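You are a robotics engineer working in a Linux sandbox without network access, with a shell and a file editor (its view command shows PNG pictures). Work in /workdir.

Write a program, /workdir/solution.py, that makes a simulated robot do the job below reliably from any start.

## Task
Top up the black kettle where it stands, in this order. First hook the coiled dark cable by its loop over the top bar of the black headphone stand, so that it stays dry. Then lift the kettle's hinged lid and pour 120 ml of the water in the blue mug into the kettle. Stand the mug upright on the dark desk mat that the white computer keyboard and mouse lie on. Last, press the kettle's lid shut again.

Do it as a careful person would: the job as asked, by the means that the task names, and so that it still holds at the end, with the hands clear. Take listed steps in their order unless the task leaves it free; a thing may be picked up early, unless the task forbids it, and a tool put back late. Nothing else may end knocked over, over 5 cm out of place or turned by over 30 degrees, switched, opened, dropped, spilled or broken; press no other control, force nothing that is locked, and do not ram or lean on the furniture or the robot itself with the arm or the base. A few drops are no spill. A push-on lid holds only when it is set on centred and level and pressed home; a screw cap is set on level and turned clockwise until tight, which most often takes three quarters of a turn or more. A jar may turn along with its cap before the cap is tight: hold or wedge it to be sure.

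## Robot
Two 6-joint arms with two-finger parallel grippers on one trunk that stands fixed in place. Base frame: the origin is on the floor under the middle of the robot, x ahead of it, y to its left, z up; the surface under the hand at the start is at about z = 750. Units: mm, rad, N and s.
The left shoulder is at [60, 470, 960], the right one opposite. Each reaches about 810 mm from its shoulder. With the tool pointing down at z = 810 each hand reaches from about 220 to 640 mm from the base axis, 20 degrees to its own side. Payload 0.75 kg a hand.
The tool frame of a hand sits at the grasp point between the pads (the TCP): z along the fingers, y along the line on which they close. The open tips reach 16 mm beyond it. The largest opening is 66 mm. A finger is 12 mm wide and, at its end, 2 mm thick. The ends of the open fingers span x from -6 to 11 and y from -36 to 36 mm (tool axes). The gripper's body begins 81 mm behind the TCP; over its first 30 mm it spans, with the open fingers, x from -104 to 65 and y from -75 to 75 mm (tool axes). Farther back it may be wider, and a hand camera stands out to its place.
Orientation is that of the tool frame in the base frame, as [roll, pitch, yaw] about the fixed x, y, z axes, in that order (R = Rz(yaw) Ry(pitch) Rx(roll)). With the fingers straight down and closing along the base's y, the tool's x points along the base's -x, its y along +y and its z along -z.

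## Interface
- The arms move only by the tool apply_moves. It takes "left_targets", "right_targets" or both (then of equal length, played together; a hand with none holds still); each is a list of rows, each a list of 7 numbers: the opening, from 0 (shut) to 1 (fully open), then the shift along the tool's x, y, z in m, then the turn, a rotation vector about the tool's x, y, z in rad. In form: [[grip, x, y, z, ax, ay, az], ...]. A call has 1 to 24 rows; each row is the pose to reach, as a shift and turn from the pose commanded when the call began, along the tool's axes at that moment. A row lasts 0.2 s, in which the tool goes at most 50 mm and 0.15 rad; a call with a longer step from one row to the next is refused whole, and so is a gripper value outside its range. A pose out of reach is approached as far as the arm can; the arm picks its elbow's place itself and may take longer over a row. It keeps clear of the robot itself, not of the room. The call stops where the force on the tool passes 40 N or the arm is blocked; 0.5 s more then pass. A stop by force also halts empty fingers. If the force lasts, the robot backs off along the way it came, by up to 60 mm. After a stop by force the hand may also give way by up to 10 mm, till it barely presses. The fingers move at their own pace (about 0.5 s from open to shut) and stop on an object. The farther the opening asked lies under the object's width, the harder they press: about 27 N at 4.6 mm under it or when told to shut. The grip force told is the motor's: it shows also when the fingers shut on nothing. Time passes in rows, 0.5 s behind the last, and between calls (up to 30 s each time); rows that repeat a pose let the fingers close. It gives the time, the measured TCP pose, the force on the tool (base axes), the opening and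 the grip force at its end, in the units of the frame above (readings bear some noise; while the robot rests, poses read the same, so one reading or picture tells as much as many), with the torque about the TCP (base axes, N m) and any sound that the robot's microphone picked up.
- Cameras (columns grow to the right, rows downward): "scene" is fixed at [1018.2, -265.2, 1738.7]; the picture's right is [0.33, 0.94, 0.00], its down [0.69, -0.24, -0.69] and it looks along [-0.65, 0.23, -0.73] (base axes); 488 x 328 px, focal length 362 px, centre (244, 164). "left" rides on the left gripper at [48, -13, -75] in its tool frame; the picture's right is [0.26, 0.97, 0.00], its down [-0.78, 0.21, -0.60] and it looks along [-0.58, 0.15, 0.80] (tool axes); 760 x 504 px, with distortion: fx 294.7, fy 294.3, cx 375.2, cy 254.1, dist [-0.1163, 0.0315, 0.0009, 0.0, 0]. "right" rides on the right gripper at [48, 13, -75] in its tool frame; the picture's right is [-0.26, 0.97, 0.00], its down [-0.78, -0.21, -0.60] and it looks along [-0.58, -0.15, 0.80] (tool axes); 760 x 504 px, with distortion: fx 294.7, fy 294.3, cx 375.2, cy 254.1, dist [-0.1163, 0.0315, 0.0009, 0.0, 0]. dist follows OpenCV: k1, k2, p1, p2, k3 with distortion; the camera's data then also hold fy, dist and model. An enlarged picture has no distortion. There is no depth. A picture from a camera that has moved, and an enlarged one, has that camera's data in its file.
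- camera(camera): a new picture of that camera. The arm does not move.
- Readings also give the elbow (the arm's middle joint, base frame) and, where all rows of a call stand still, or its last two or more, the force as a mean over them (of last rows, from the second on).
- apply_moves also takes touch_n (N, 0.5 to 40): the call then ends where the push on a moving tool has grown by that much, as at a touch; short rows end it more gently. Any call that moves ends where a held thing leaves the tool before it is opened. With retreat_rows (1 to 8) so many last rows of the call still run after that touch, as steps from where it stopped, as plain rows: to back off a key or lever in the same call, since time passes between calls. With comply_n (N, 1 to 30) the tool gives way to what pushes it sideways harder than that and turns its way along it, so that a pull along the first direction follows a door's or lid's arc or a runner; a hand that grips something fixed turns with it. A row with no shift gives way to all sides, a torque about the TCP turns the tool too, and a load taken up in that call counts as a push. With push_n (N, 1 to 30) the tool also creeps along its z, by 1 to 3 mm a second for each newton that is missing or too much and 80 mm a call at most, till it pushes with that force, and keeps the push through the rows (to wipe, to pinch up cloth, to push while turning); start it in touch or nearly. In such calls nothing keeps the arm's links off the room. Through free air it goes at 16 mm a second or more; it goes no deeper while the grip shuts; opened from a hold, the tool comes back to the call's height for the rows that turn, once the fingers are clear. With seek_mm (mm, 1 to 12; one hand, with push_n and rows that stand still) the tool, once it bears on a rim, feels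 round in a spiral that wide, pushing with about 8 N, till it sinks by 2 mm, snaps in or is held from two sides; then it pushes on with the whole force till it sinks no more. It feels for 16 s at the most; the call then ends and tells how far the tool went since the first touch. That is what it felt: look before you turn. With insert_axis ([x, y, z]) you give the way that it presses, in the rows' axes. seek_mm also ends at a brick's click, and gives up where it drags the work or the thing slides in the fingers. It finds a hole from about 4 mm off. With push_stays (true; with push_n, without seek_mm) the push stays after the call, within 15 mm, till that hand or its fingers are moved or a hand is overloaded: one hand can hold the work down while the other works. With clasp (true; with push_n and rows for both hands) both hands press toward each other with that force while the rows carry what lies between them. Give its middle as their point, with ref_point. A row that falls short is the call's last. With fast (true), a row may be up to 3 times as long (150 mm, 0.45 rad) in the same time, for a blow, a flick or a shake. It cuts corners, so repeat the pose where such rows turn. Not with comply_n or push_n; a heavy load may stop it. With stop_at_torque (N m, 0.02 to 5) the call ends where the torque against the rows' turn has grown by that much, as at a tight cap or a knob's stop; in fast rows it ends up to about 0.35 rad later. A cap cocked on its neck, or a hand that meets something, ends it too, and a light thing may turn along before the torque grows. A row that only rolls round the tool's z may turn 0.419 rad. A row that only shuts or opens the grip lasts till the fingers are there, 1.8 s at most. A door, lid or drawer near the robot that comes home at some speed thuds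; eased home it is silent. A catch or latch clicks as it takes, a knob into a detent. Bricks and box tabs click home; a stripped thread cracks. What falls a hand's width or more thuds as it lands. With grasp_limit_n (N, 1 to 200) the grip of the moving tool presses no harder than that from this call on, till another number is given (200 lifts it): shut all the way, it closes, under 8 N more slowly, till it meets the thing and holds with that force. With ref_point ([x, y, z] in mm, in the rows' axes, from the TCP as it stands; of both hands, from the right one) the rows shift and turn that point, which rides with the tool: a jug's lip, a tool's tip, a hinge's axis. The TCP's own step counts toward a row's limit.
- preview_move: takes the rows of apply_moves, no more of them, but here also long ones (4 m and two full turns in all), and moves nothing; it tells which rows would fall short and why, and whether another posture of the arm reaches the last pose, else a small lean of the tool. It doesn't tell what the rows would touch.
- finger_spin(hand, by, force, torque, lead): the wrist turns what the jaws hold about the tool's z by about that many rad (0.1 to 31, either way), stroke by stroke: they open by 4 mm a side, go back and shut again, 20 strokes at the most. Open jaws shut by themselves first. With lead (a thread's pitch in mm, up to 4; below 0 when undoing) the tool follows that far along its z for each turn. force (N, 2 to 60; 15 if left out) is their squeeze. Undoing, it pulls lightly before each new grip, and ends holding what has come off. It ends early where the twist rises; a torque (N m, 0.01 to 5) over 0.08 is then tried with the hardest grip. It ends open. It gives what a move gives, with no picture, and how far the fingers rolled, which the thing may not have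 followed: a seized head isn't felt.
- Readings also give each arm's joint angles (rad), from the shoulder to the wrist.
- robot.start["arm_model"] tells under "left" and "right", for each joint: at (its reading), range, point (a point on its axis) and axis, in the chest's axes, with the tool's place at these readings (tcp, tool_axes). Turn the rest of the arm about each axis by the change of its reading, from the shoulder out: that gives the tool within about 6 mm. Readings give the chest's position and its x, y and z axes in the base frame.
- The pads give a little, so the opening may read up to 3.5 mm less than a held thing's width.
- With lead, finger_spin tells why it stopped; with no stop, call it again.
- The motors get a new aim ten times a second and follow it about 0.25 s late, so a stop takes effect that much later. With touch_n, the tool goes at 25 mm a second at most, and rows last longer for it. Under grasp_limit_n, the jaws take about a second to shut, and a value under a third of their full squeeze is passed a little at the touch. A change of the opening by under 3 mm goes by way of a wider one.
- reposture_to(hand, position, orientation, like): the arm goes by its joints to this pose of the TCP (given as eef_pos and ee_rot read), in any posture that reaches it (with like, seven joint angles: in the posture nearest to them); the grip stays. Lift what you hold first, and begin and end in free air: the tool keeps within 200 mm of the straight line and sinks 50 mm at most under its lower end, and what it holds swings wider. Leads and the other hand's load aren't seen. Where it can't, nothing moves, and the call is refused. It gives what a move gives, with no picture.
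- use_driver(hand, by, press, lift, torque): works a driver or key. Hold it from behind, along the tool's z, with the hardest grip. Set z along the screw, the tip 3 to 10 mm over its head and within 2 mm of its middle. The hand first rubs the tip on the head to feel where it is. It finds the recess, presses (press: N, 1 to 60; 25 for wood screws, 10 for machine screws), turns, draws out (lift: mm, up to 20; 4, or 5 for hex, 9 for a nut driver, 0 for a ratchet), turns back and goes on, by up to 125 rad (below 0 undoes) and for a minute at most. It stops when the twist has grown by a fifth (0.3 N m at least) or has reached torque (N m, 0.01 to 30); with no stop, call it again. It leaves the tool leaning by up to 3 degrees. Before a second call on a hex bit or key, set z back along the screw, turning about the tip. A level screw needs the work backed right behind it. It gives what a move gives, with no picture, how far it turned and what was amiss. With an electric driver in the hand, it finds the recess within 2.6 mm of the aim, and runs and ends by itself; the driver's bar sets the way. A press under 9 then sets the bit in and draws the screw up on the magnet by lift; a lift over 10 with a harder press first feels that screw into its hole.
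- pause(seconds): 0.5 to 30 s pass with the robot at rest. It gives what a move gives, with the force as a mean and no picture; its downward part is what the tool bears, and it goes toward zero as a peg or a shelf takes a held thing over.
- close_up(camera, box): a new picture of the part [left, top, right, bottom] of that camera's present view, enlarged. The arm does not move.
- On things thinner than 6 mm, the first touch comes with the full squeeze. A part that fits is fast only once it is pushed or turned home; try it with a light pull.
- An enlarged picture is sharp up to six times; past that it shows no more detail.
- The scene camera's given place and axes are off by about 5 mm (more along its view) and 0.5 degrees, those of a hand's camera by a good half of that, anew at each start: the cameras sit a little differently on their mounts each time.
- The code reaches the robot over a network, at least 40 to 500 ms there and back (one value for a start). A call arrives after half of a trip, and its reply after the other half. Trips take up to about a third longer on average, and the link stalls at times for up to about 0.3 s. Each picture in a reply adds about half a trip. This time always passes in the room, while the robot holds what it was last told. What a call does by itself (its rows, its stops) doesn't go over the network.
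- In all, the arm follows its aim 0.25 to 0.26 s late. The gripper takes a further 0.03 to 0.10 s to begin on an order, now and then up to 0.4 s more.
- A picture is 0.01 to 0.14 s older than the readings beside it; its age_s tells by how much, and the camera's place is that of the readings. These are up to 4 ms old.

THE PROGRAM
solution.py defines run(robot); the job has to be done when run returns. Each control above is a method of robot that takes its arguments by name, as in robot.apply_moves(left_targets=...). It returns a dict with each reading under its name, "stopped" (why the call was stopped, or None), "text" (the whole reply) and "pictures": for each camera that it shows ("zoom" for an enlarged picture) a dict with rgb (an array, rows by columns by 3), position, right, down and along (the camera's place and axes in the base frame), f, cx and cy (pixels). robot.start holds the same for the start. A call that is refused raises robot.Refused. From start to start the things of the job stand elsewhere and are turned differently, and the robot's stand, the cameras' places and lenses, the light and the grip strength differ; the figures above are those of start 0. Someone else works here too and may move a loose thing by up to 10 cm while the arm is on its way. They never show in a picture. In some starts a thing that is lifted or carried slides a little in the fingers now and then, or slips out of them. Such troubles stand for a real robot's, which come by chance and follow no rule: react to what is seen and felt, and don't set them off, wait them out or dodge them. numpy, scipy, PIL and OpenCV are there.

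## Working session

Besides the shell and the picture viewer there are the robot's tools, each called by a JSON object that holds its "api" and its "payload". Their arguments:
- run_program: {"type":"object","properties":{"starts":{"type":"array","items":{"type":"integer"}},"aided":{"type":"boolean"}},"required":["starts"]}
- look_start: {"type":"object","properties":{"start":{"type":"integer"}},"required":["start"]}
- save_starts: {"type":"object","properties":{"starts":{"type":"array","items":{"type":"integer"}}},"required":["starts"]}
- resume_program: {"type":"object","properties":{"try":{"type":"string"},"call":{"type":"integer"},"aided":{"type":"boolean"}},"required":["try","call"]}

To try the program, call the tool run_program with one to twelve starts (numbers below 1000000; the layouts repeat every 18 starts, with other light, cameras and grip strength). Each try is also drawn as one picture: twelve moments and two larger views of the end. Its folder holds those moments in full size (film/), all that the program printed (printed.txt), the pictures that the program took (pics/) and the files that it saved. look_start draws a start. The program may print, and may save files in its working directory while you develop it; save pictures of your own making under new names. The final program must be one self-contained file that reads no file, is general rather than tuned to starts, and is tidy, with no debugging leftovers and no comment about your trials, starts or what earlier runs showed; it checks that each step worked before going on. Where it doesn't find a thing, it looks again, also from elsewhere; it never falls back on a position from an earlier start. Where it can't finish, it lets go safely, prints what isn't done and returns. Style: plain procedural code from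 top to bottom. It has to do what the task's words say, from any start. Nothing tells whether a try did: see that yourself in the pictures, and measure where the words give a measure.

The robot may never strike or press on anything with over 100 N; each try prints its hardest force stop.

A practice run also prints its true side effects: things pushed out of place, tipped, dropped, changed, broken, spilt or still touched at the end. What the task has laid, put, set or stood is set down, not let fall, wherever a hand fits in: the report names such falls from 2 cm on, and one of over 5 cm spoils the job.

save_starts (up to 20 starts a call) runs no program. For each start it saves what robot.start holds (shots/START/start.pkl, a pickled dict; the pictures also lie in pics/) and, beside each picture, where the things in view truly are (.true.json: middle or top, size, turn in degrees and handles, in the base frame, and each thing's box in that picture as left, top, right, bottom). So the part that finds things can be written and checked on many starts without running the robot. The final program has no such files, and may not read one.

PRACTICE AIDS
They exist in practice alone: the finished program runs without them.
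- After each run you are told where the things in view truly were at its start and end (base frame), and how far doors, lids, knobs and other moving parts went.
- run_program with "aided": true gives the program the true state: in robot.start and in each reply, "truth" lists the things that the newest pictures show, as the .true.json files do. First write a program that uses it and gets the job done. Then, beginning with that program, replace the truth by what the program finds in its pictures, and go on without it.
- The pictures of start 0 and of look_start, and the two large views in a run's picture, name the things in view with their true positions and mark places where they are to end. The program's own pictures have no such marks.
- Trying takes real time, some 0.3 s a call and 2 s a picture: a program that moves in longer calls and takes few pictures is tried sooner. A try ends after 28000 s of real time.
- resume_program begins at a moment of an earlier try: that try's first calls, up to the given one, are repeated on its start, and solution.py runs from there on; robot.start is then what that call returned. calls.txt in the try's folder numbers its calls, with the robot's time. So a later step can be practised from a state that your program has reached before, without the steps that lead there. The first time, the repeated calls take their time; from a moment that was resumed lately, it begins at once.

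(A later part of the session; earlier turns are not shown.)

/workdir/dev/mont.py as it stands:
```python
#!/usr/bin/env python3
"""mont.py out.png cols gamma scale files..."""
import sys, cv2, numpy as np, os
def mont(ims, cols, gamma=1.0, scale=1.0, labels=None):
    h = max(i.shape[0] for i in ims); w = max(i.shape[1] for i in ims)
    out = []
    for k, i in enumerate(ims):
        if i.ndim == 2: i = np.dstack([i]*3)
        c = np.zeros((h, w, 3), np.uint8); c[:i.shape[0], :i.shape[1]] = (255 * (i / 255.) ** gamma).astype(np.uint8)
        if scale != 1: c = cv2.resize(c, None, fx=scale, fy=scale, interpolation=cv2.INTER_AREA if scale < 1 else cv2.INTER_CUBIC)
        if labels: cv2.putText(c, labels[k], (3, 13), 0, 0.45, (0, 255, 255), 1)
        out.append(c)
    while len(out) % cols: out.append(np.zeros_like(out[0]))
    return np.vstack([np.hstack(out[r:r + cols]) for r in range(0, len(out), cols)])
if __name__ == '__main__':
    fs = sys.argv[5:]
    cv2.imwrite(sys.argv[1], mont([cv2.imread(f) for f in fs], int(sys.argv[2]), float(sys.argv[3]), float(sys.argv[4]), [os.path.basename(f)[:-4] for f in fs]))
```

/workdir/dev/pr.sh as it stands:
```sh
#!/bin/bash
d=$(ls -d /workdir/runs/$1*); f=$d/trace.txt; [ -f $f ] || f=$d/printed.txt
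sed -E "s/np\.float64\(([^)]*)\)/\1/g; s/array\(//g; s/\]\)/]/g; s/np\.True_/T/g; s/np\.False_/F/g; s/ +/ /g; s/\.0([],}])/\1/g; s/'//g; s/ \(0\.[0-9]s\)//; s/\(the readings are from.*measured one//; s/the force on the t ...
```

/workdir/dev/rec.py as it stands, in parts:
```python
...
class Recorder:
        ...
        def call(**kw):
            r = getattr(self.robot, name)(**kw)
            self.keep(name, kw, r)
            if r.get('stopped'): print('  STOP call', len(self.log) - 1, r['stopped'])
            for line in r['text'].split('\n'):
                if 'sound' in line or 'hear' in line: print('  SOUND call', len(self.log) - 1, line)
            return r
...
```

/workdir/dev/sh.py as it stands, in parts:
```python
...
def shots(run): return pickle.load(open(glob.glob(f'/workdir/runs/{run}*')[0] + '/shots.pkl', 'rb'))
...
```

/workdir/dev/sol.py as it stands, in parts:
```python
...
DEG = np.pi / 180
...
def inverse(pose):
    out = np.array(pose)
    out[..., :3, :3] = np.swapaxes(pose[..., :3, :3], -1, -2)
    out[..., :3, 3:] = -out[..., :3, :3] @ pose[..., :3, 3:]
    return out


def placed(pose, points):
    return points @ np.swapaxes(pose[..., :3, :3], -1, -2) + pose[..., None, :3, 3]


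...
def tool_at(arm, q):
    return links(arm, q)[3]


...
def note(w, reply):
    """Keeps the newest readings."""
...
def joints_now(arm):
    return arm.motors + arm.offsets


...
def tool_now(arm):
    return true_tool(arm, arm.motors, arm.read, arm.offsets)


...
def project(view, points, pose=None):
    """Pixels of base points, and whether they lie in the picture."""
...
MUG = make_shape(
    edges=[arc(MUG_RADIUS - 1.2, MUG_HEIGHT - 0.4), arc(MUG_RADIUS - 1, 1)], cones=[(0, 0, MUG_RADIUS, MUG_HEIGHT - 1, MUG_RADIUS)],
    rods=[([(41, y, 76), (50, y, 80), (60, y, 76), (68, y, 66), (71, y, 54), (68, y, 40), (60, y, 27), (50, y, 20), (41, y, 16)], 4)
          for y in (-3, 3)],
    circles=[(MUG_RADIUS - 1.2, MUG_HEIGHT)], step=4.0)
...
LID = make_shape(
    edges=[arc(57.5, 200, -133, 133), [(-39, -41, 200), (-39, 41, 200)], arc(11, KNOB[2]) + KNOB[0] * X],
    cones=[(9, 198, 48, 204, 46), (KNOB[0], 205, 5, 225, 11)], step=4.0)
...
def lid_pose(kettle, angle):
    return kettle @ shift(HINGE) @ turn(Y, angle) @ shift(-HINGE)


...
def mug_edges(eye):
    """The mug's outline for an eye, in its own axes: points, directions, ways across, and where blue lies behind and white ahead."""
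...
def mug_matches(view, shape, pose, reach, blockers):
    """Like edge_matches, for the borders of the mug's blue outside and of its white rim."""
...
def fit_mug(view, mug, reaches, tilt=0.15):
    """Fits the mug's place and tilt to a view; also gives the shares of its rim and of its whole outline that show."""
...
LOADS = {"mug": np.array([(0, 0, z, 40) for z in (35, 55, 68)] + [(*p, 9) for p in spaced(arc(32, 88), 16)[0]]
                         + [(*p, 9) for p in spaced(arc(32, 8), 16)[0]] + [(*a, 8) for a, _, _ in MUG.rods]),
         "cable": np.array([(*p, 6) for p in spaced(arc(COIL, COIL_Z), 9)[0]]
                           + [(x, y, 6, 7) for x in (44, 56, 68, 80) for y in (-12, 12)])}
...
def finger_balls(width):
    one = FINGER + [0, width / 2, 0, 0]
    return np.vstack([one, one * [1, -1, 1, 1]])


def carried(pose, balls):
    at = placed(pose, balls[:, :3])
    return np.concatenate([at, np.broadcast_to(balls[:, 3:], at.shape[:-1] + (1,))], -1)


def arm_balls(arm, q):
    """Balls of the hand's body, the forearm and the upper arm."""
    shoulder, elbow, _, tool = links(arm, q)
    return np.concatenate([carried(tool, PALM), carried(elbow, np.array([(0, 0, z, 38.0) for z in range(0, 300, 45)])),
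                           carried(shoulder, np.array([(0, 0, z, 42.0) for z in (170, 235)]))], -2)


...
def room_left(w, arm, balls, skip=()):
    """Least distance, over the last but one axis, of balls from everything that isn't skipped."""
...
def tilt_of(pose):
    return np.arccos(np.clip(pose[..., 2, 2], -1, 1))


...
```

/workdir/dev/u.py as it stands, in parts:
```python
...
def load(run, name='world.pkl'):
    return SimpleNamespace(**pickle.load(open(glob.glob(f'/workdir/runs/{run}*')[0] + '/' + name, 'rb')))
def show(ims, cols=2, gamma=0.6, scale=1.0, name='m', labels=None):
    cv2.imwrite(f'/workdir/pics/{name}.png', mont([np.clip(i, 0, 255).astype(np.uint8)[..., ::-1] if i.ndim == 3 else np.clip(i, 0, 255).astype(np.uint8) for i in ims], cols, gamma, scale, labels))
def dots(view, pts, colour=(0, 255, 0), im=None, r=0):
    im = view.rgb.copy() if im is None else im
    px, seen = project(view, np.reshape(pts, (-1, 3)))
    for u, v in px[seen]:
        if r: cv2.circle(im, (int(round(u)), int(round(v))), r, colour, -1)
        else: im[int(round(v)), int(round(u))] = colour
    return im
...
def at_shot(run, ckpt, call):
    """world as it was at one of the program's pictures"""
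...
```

```bash
cd /workdir/dev && ./pr.sh 020_start17
```

```text
== top_up
 [1] travel 45 left -> True
 [2] watch 90 left -> True
 [2] fit_mug 0.002 -> (left 295 0 [0.93 0.64])
 [2] confirm mug -> (T 0.57 [368.8 308.8 70.3] 753 {[375 329 797] 71 t0})
 [3] fit_mug 0.03 -> (left 521 0.4 [0.93 0.75])
 [3] water_level -> [55.7 0.44]
 [3] gauge left -> 183.6
 [3] tilt_to_keep 183.6 -> 49.5
 [3] tilt_to_keep 63.6 -> 70.8
 [3] settings right -> (-0.8 [553.0 -95.1 20. ])
 [3] pourings 150 left -> (-2.32 [192.  -63.7 80. ]) (1.9s)
 [3] settings left -> (-0 [601.3 443.9 -100. ])
 [3] settings left -> (-2.32 [315.7 179.8 20. ])
 [3] settings left -> (-0 [602.5 503.9  160. ])
 [3] pourings 150 right -> (-0.32 [184.  175.7 30. ]) (4.5s)
 [3] settings right -> (-0.8 [553.0 -95.1 20. ])
 [3] settings left -> (-2.41 [256.8 91.0 40. ])
 [4] travel right -> True
 [5] travel 45 left -> True
 [6] watch 150 left -> True
 [6] fit_kettle -> (True 0.58 [350.9 -54.1 106.1] 81.1 {[339 -3 1006] now: 81.7})
 [7] travel left -> True
 [8] fit_mug 0.002 -> (left 295 0 [0.73 0.63])
 [8] confirm mug -> (T 0.58 [368.2  308.8 70.2] 753.4 {[375 329 797] 71 t0})
 [9] glide 10 left -> ([0.67 0.69 1.35] F [2 -1.5 5.5] w 43.8)
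 [10] fit_mug 0.002 -> (left 295 0 [0.72 0.53])
 [10] confirm mug -> (T 0.55 [369.0 309.4 70.2] 752.5 {[375 329 797] 71 t0})
 [11] glide 10 left -> ([0.2  1.35 -0.5 ] F [0.3 -1.1 4.8] w 43.8)
 [12] grip 0 left -> 7.4
 [13] glide 4 left -> ([-0.12 0.44 -4.47] F [0.4 -0.3 -14.9] w 7.3)
 [15] fit_mug -> (scene 2289 3 [0.6  0.78])
 [15] fit_mug 0.003 -> (left 295 3 [0.46 0.27])
 [15] seat_mug left -> (True 3 [6. 35. -12.] [0.44 0.03 -0.9 ] w 7.3 bend 91 F 15 {[371 334 810] 76 t3})
 [16] glide 8 left -> ([0.64 -1.49 -0.6 ] F [5.7 -4.8 -11.5] w 7.3)
 [18] fit_mug -> (scene 2232 0.4 [0.63 0.78])
 [18] fit_mug 0.003 -> (left 295 0.4 [0.46 0.26])
 [18] seat_mug left -> (True 0.4 [6. 35. -12.] [0.44 0.03 -0.9 ] w 7.3 bend 91 F 14 {[374 331 849] 75 t0})
CHECKPOINT take_mug call 18
 [18] pourings 400 left -> (-1.77 [200.  -63.2 105. ])
 [23] fit_mug -> (scene 1631 33.1 [0.81 0.81])
 [23] fit_mug 0.003 -> (left 295 33.1 [0.39 0.29])
 [23] seat_mug left -> (True 33.1 [7. 36. -8.] [0.28 0.01 -0.96] w 5.5 bend 46 F 18 {[552 49 999] -52 t34})
 [24] fit_kettle -> (True 0.67 [356.3 -57.6 107.1] 79.6 {[339 -3 1006] now: 81.7})
 [24] pourings 400 left -> (-2.85 [184.  -68.2 80. ])
 [29] fit_mug -> (scene 1671 41.2 [0.26 0.57])
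 [29] fit_mug 0.003 -> (left 295 41.2 [0.47 0.28])
 [29] seat_mug left -> (True 41.2 [7. 35. -9.] [0.28 -0.01 -0.96] w 5.5 bend 43 F 19 {[434 -73 1015] -91 t42})
 [30] fit_kettle -> (True 0.58 [356.2 -57.5 107.6] 81.7 {[339 -3 1006] now: 81.7})
 [30] over_kettle left -> True (1.6s)
 [31] glide 5 left -> ([-1.24 0.01 -0.06] F [-10.4 25.5 -12] w 5.5)
 [36] fit_mug -> (scene 1650 61.3 [0.28 0.44])
 [36] fit_mug 0.003 -> (left 295 61.3 [0.49 0.33])
 [36] seat_mug left -> (True 61.3 [8. 37. -7.] [0.3  -0.04 -0.95] w 5.3 bend 56 F 27 {[438 -74 1027] -88 t63})
 [40] fit_mug -> (scene 1635 68.3 [0.36 0.5 ])
 [40] fit_mug 0.003 -> (left 295 68.3 [0.34 0.22])
 [40] seat_mug left -> (True 68.3 [9. 36. -8.] [0.29 -0.05 -0.95] w 5.3 bend 61 F 24 {[434 -72 1046] -88 t71})
 [44] fit_mug -> (scene 1625 71.4 [0.37 0.51])
 [44] fit_mug 0.003 -> (left 295 71.4 [0.48 0.27])
 [44] seat_mug left -> (True 71.4 [8. 36. -8.] [0.29 -0.04 -0.96] w 5.3 bend 61 F 6 {[433 -72 1053] -88 t73})
CHECKPOINT pour call 45
 [45] settings left -> (-0 [598.8 323.9 -40. ])
 [48] travel 18 left -> True (2.8s)
 [50] fit_mug -> (scene 1896 1.9 [0.83 0.84])
 [50] fit_mug 0.003 -> (left 295 1.9 [0.47 0.37])
 [50] seat_mug left -> (True 1.9 [9. 35. -10.] [0.28 -0.01 -0.96] w 5.3 bend 66 F 19 {[613 321 864] -23 t1})
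 [51] glide 8 left -> ([-0.6  1.19 0.82] F [2.8 -1.5 3.3] w 5.3)
 [53] fit_mug -> (scene 1966 0.4 [0.83 0.84])
 [53] fit_mug 0.003 -> (left 295 0.3 [0.47 0.36])
 [53] seat_mug left -> (True 0.3 [9. 35. -10.] [0.28 -0.01 -0.96] w 5.3 bend 70 F 5 {[612 321 812] -23 t0})
 [54] glide 2.5 left -> ([1.88 1.43 10.7] F [-2 -0.2 14.8] w 5.3)
 [55] grip 44.0 left -> 44.6
 [56] glide 8 left -> ([2.03 0.1  1.73] F [0 -1.2 -8.5] w 44.6)
CHECKPOINT set_mug call 56
 [57] travel 45 left -> True
 [58] watch 90 left -> True
 [58] fit_mug 0.002 -> (left 295 0 [0.94 0.67])
 [58] confirm mug -> (T 0.51 [599.0 324.8 -41.3] 756.5 {[614 321 800] -23 t0})
 [59] fit_mug 0.03 -> (left 744 0.6 [0.93 0.71])
 [59] water_level -> [19.8 0.29]
 [59] gauge left -> 51.2
poured 132 ml
CHECKPOINT top_up call 59
== mug_to_mat
CHECKPOINT mug_to_mat call 59
== shut_lid
 [59] swings 1.4258257605188187 0.0 left -> (-0.28 [345. 12. 42.])
 [59] swings 1.4258257605188187 0.0 right -> (-1 [90. 60. 30.])
 [60] travel right -> True
 [64] travel left -> True
 [65] confirm kettle -> (T 0.66 [346.6 -56.6  101.7] 751.7 {[342 -26 848] 101 t0})
 [66] glide 10 left -> ([-0.45 0.29 1.54] F [-8.8 8.6 2.6] w 48.2)
 [67] confirm kettle -> (T 0.68 [346.4 -57.0 101.0] 751.8 {[342 -26 848] 101 t0})
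 [68] glide 10 left -> ([-0.65 -0.47 0.82] F [-6.9 10.9 2.2] w 48.2)
 [69] grip 0 left -> 21.4
 [73] glide 8 left -> ([-0.1  -2.35 6.46] F [-10.8 13 0.1] w 21.1)
 SOUND call 74 heard: click
 [74] grip 48.0 left -> 48.2
 [75] glide 10 left -> ([0.88 -0.59 -0.6 ] F [12 -17.2 -0.2] w 48.2)
 [76] travel 45 left -> True
 [77] watch 150 left -> True
 [77] fit_kettle -> (True 0.66 [346.6 -58.3  100.0] 3.7 {[347 -53 949] now: -0})
 [79] travel right -> True
 [80] confirm kettle -> (T 0.65 [348.9 -60.7 100.7] 752.9 {[342 -26 848] 101 t0})
 [81] glide 10 right -> ([0.17 0.23 0.05] F [1.4 0.8 6.8] w 0.2)
 [82] confirm kettle -> (T 0.62 [348.8 -60.7 99.9] 752.7 {[342 -26 848] 101 t0})
 [83] glide 10 right -> ([-0.62 0.58 -0.26] F [1.7 0.3 6.6] w 0.2)
 [84] glide 2 right -> ([0.57 0.89 9.45] F [6.2 2.3 19.3] w 0.2)
 [85] glide 10 right -> ([0.31 -0.58 -2.31] F [1 0.2 -8.5] w 0.2)
 [86] travel 45 right -> True
 [87] watch 150 right -> True
 [87] fit_kettle -> (True 0.63 [348.8 -60.6 101.1] 1.1 {[347 -53 949] now: -0})
 [89] travel right -> True
CHECKPOINT shut_lid call 89
```

```bash
cd /workdir/dev && cat > sv.py <<'EOF'
"""sv.py run call... : views with the fitted mug outline"""
from sh import *
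S = shots(sys.argv[1]); ims = []; lab = []
for k, v in enumerate(S):
    if v.call in map(int, sys.argv[2:]):
        v.cache = {}
        im = (255 * (v.rgb / 255.) ** 0.7).astype(np.uint8)
        if v.camera == 'scene' and v.f > 1300 and any(v.loads.values()):
            h = next(h for h in v.loads if v.loads[h]); guess = S[k - 1].tool @ v.loads[h][1]
            mug, rim, share = fit_mug(v, guess, (20, 12, 6, 3, 1.5, 1))
            im = dots(v, placed(mug, mug_edges(placed(inverse(mug), v.pose[None, :3, 3])[0])[0]), (255, 0, 0), im)
            for u_, v_ in mug_matches(v, MUG, mug, 1.5, ())[1]:
                if 0 <= v_ < im.shape[0] - 1 and 0 <= u_ < im.shape[1] - 1: im[int(round(v_)), int(round(u_))] = (0, 255, 0)
            print(v.call, tilt_of(mug) / DEG, rim, share)
        ims.append(cv2.resize(im, (600, 400), interpolation=cv2.INTER_AREA if im.shape[1] > 600 else cv2.INTER_CUBIC)); lab.append(str(v.call))
show(ims, 2 if len(ims) <= 4 else 3, 1.0, 1.0 if len(ims) <= 4 else 0.85, labels=lab)
EOF
python3 sv.py 020 29 30 35 36 39 40 43 44 50
```

```text
29 41.151381288097774 0.25833333333333336 0.573076923076923
36 61.281025651423676 0.2833333333333333 0.4423076923076923
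40 68.32305615966321 0.35833333333333334 0.49615384615384617
44 71.40915714205028 0.36666666666666664 0.5115384615384615
50 1.876062939248102 0.8333333333333334 0.8423076923076923
```

View /workdir/pics/m.png

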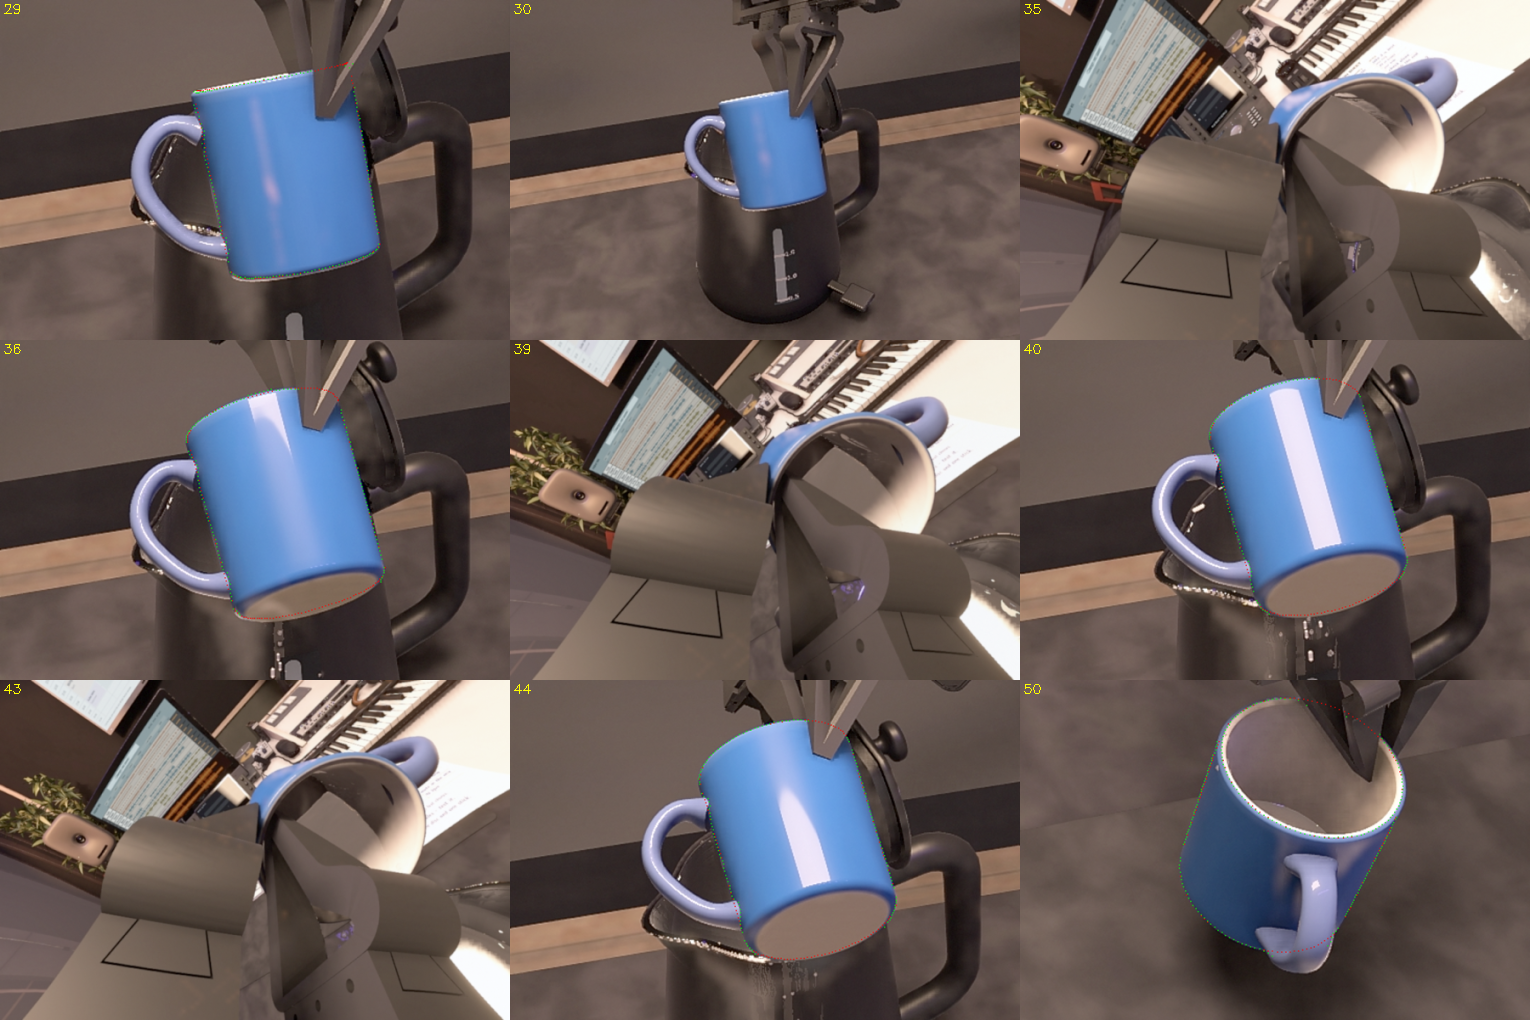

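```bash
cd /workdir/dev && ls ../runs/020_start17/film | tail -4; python3 - <<'EOF'
from sh import *
ims = []
for run in ('020', '017_start17', '015'):
    S = shots(run)
    late = [v for v in S if v.camera != 'scene' and v.f < 400][-7:]
    w = None
    best = sorted(late, key=lambda v: -v.pose[2, 3])[:2]
    for v in best: ims.append((255 * (v.rgb / 255.) ** 0.6).astype(np.uint8))
show(ims, 2, 1.0, 0.85)
EOF
```

```text
08_378s.png
09_399s.png
10_424s.png
11_424s.png
```

View /workdir/pics/m.png

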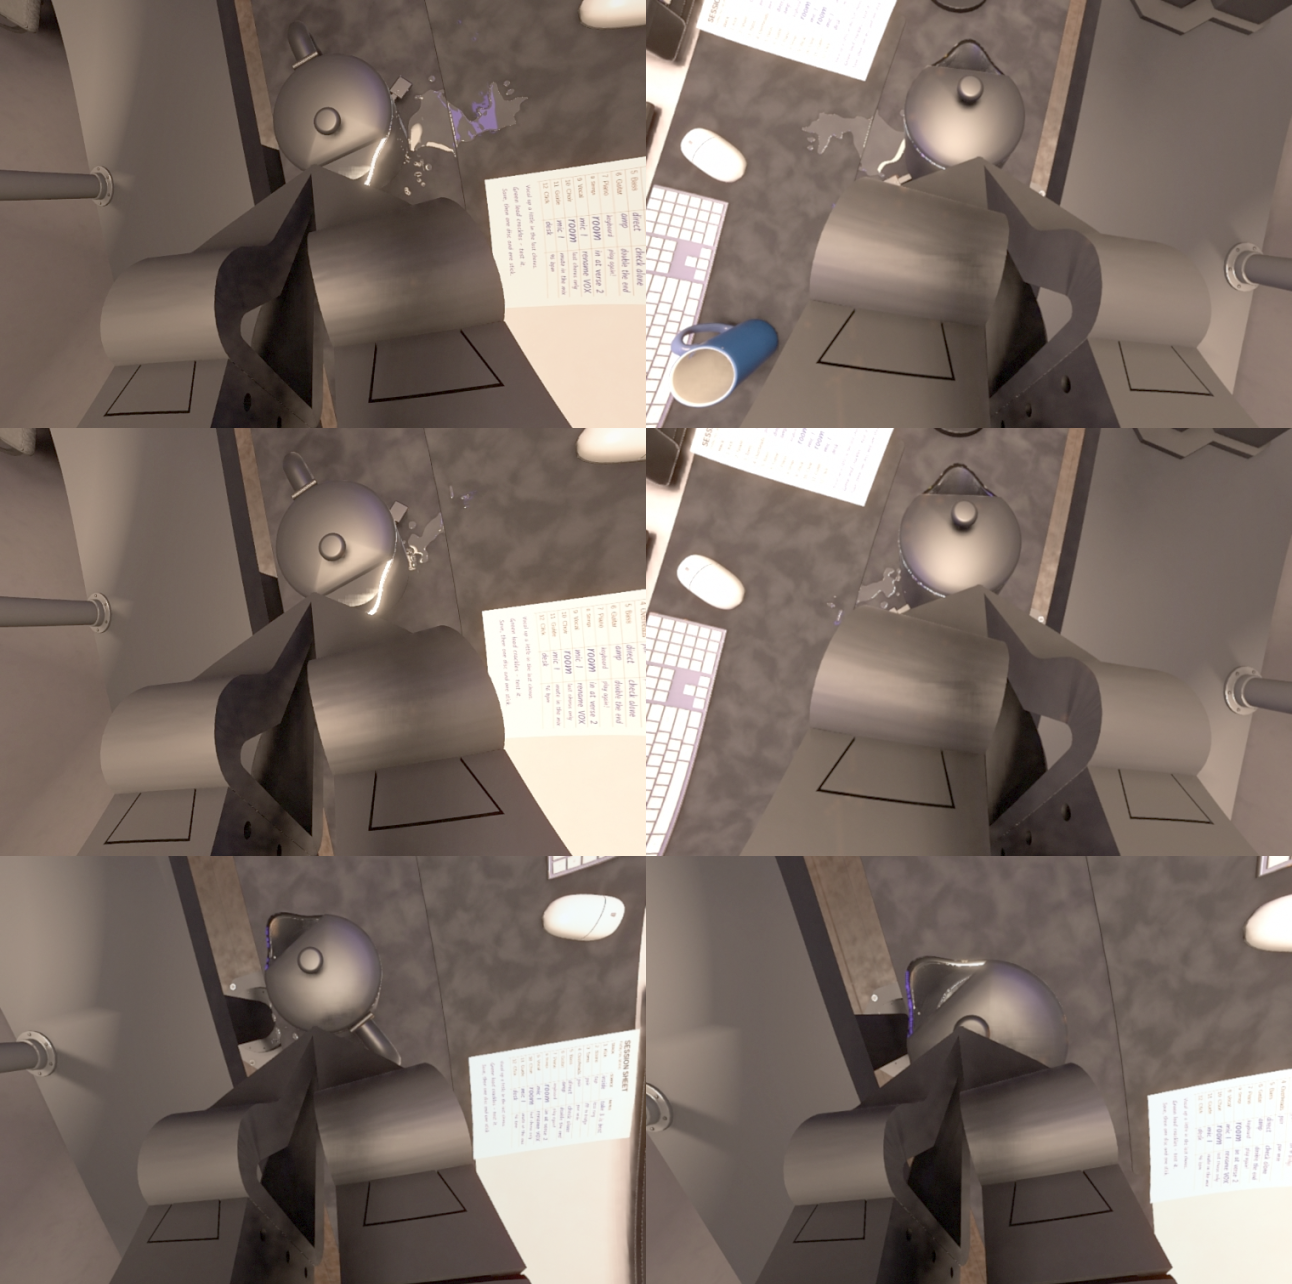

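```bash
cd /workdir/dev && cat > tl.py <<'EOF'
"""tl.py run name : changes of a thing's truth"""
from u import *
L = pickle.load(open(glob.glob(f'/workdir/runs/{sys.argv[1]}*')[0] + '/log.pkl', 'rb')); last = None
for k, e in enumerate(L):
    for t in e[2].get('truth', []):
        if t['name'] == sys.argv[2]:
            now = (t.get('centre') or t.get('top'), t.get('yaw'), t.get('tilt'), t.get('now'))
            if now != last: print(k, e[0], e[2].get('time'), now, 'prev seen', seen if last else None)
            last = now; seen = k
EOF
python3 tl.py 020 kettle; cat > t47.py <<'EOF'
from u import *
L = pickle.load(open(glob.glob(f'/workdir/runs/020*')[0] + '/log.pkl', 'rb'))
w, v = at_shot('020', 'pour', 44); arm = w.arms['left']
for k in range(24, 49):
    note(w, L[k][2])
    if L[k][0] == 'apply_moves':
        q = joints_now(arm); tool = tool_at(arm, q)
        print(k, L[k][2]['time'], len(L[k][1]['left_targets']), 'F', L[k][2]['left_force'], 'mug', room_left(w, arm, carried(tool @ arm.load.pose, LOADS['mug']), ['mug']).round(), 'fingers', room_left(w, arm, carried(tool, finger_balls(5)), ['mug']).round(), 'arm', room_left(w, arm, arm_balls(arm, q), ['mug']).round(), np.argmin([room_left(w, arm, b[None], ['mug']) for b in arm_balls(arm, q)]))
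EOF
python3 t47.py
```

```text
0 start 214.8 ([345.0, -24.0, 848.0], 106.0, 0, None) prev seen None
37 apply_moves 300.2 ([344.0, -23.0, 848.0], 106.0, 1, None) prev seen 36
38 pause 302.0 ([344.0, -23.0, 849.0], 105.0, 1, None) prev seen 37
40 close_up None ([344.0, -23.0, 848.0], 104.0, 1, None) prev seen 39
41 apply_moves 304.4 ([344.0, -24.0, 848.0], 104.0, 1, None) prev seen 40
42 pause 306.2 ([343.0, -25.0, 848.0], 103.0, 1, None) prev seen 41
43 camera None ([343.0, -25.0, 848.0], 103.0, 0, None) prev seen 42
45 apply_moves 309.1 ([342.0, -26.0, 848.0], 101.0, 0, None) prev seen 44
25 279.2 19 F [7.0, -7.4, -7.8] mug 50.0 fingers 50.0 arm 50.0 0
26 283.8 19 F [-2.5, 0.9, -0.7] mug 50.0 fingers 50.0 arm 50.0 0
27 288.5 19 F [-7.6, 16.2, -7.4] mug 22.0 fingers 29.0 arm 25.0 5
31 291.8 3 F [-10.4, 25.5, -12.0] mug 20.0 fingers 27.0 arm 25.0 5
33 296.1 4 F [11.7, -26.9, -2.3] mug 34.0 fingers 14.0 arm 10.0 19
37 300.2 1 F [11.4, -23.7, -2.3] mug 31.0 fingers 15.0 arm 11.0 4
41 304.4 1 F [3.2, -3.9, 5.1] mug 31.0 fingers 17.0 arm 13.0 5
45 309.1 4 F [-9.5, 22.9, -10.0] mug 23.0 fingers 25.0 arm 21.0 5
46 316.3 18 F [15.6, -18.7, -0.9] mug 50.0 fingers 50.0 arm 50.0 0
47 320.8 18 F [9.8, -5.8, -6.6] mug 50.0 fingers 50.0 arm 50.0 0
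48 325.3 18 F [-18.1, 5.5, -3.2] mug 48.0 fingers 50.0 arm 50.0 0
```

```bash
cd /workdir/dev && cat > t48.py <<'EOF'
from sh import *
L = pickle.load(open(glob.glob(f'/workdir/runs/020*')[0] + '/log.pkl', 'rb'))
ims = []
for call in (18, 23, 29, 36, 40, 44, 50, 53):
    w, v = at_shot('020', 'pour', call); arm = w.arms['left']
    S = shots('020'); k = [u.call for u in S].index(call)
    hold = S[k + 1].loads['left'][1] if S[k + 1].loads['left'] else arm.load.pose
    mug = tool_now(arm) @ hold
    t = [t for t in L[call][2]['truth'] if t['name'] == 'mug'][0]
    v.cache = {}; sm = fit_mug(v, mug, (20, 12, 6, 3, 1.5, 1))[0]
    c = np.array([[19, 0, 47.5]])
    print(call, 'hand est - true', placed(mug, c)[0] - t['centre'], 'scene est - true', placed(sm, c)[0] - t['centre'], 'handle', placed(mug, np.array([[73, 0, 54.]]))[0] - t['handles'][0])
    if call in (30, 40):
        im = (255 * (v.rgb / 255.) ** 0.6).astype(np.uint8)
        for b in np.vstack([arm_balls(arm, joints_now(arm)), carried(tool_now(arm), finger_balls(5.3))]):
            p, s = project(v, b[None, :3]); cv2.circle(im, tuple(np.round(p[0]).astype(int)), int(b[3] * v.f / np.linalg.norm(b[:3] - v.pose[:3, 3])), (0, 255, 0), 1)
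        im = dots(v, placed(lid_pose(w.things['kettle'], w.lid), LID.points), (255, 0, 0), im)
        ims.append(im); ims.append((255 * (v.rgb / 255.) ** 0.6).astype(np.uint8))
show(ims, 2, 1.0, 1.5)
EOF
python3 t48.py; ls ../runs/020_start17/film
```

```text
18 hand est - true [ 2.23 -3.4   4.17] scene est - true [ 5.67 -4.3   3.62] handle [ 7.22 -3.83  2.46]
23 hand est - true [-4.21 -7.02  0.19] scene est - true [-2.52 -7.9   0.51] handle [-12.23 -14.03  -9.21]
29 hand est - true [-6.68 -3.51  0.22] scene est - true [-6.51 -3.35 -2.46] handle [-16.99  -0.87 -10.15]
36 hand est - true [-5.38 -4.44 -5.39] scene est - true [-3.71 -3.3  -2.26] handle [-10.95  -1.47 -19.22]
40 hand est - true [-4.75 -4.29 -4.84] scene est - true [-0.91 -4.03 -1.95] handle [ -9.92  -1.37 -18.49]
44 hand est - true [-4.18 -5.11 -5.29] scene est - true [-0.51 -4.63 -1.88] handle [ -8.65  -2.21 -19.32]
50 hand est - true [-0.1  -8.04  3.78] scene est - true [  2.77 -13.39   6.58] handle [ -7.85 -22.06   1.37]
53 hand est - true [ 0.96 -7.96  5.31] scene est - true [  3.33 -13.58   8.57] handle [ -7.57 -21.54   2.82]
00_210s.png
01_234s.png
02_246s.png
03_264s.png
04_279s.png
05_294s.png
06_335s.png
07_358s.png
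08_378s.png
09_399s.png
10_424s.png
11_424s.png
```

View /workdir/pics/m.png

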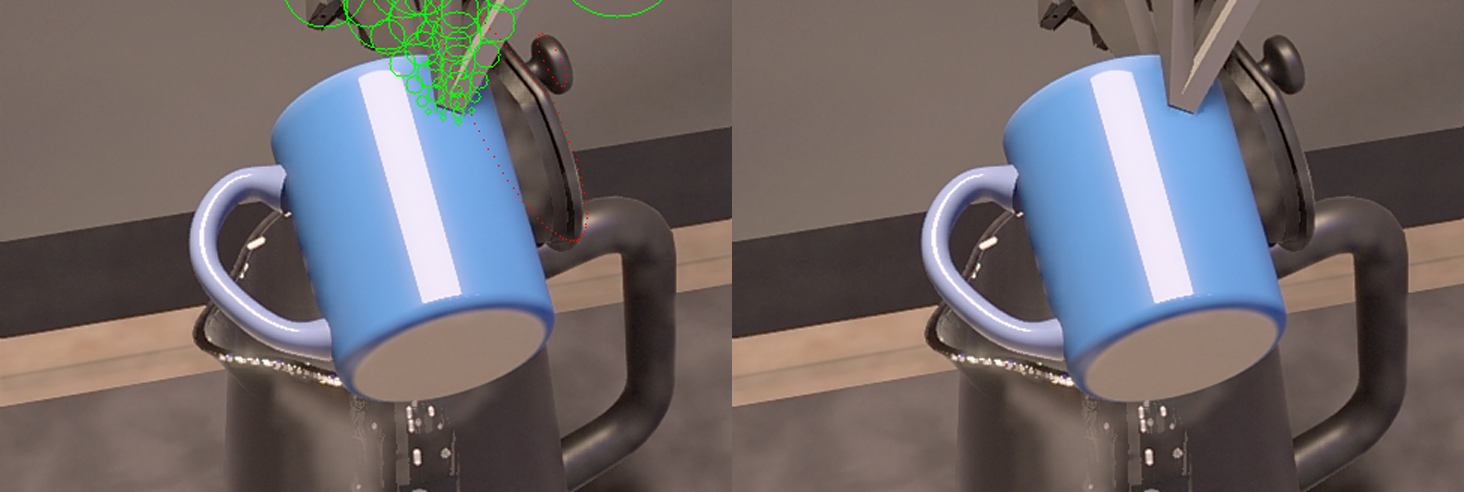

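```bash
cd /workdir/dev; ls; wc -l p[0-9]_*.py; cat build.sh go.sh
```

```text
__pycache__
build.sh
common.py
e1.py
e2.py
e3.py
e4.py
e5.py
e6.py
e_now.py
go.sh
inhand.py
kin.py
lay.py
mont.py
old_p8.txt
p1_arm.py
p2_calib.py
p3_things.py
p4_plan.py
p5_look.py
p6_cable.py
p7_lid.py
p8_mug.py
p9_run.py
pr.sh
rec.py
reg_003_start4.pkl
reg_003_start7.pkl
sh.py
sol.py
sv.py
t1.py
t10.py
t11.py
t12.py
t13.py
t14.py
t15.py
t16.py
t17.py
t18.py
t19.py
t2.py
t20.py
t21.py
t22.py
t23.py
t24.py
t25.py
t26.py
t27.py
t28.py
t29.py
t3.py
t30.py
t31.py
t32.py
t33.py
t34.py
t35.py
t36.py
t37.py
t38.py
t39.py
t4.py
t40.py
t41.py
t42.py
t43.py
t44.py
t45.py
t46.py
t47.py
t48.py
t5.py
t6.py
t7.py
t8.py
t9.py
tl.py
u.py
vis.py
x1.py
  249 p1_arm.py
  276 p2_calib.py
  409 p3_things.py
  162 p4_plan.py
  113 p5_look.py
  150 p6_cable.py
  114 p7_lid.py
  304 p8_mug.py
   32 p9_run.py
 1809 total
#!/bin/bash
# build.sh [experiment.py] : solution.py = parts (+ recorder + experiment)
cd /workdir/dev
cat p[0-9]_*.py > sol.py
if [ -n "$1" ]; then cat sol.py rec.py "$1" > ../solution.py; else cp sol.py ../solution.py; fi
python3 -m py_compile ../solution.py && wc -l ../solution.py
#!/bin/bash
# go.sh "steps" [resume pickle] [extra file]
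cd /workdir/dev
( cat e6.py; echo "STEPS = '$1'.split()"; if [ -n "$2" ]; then echo "RESUME = '$(ls /workdir/runs/$2)'"; else echo "RESUME = None"; fi; [ -n "$3" ] && cat $3 ) > e_now.py
./build.sh e_now.py
```

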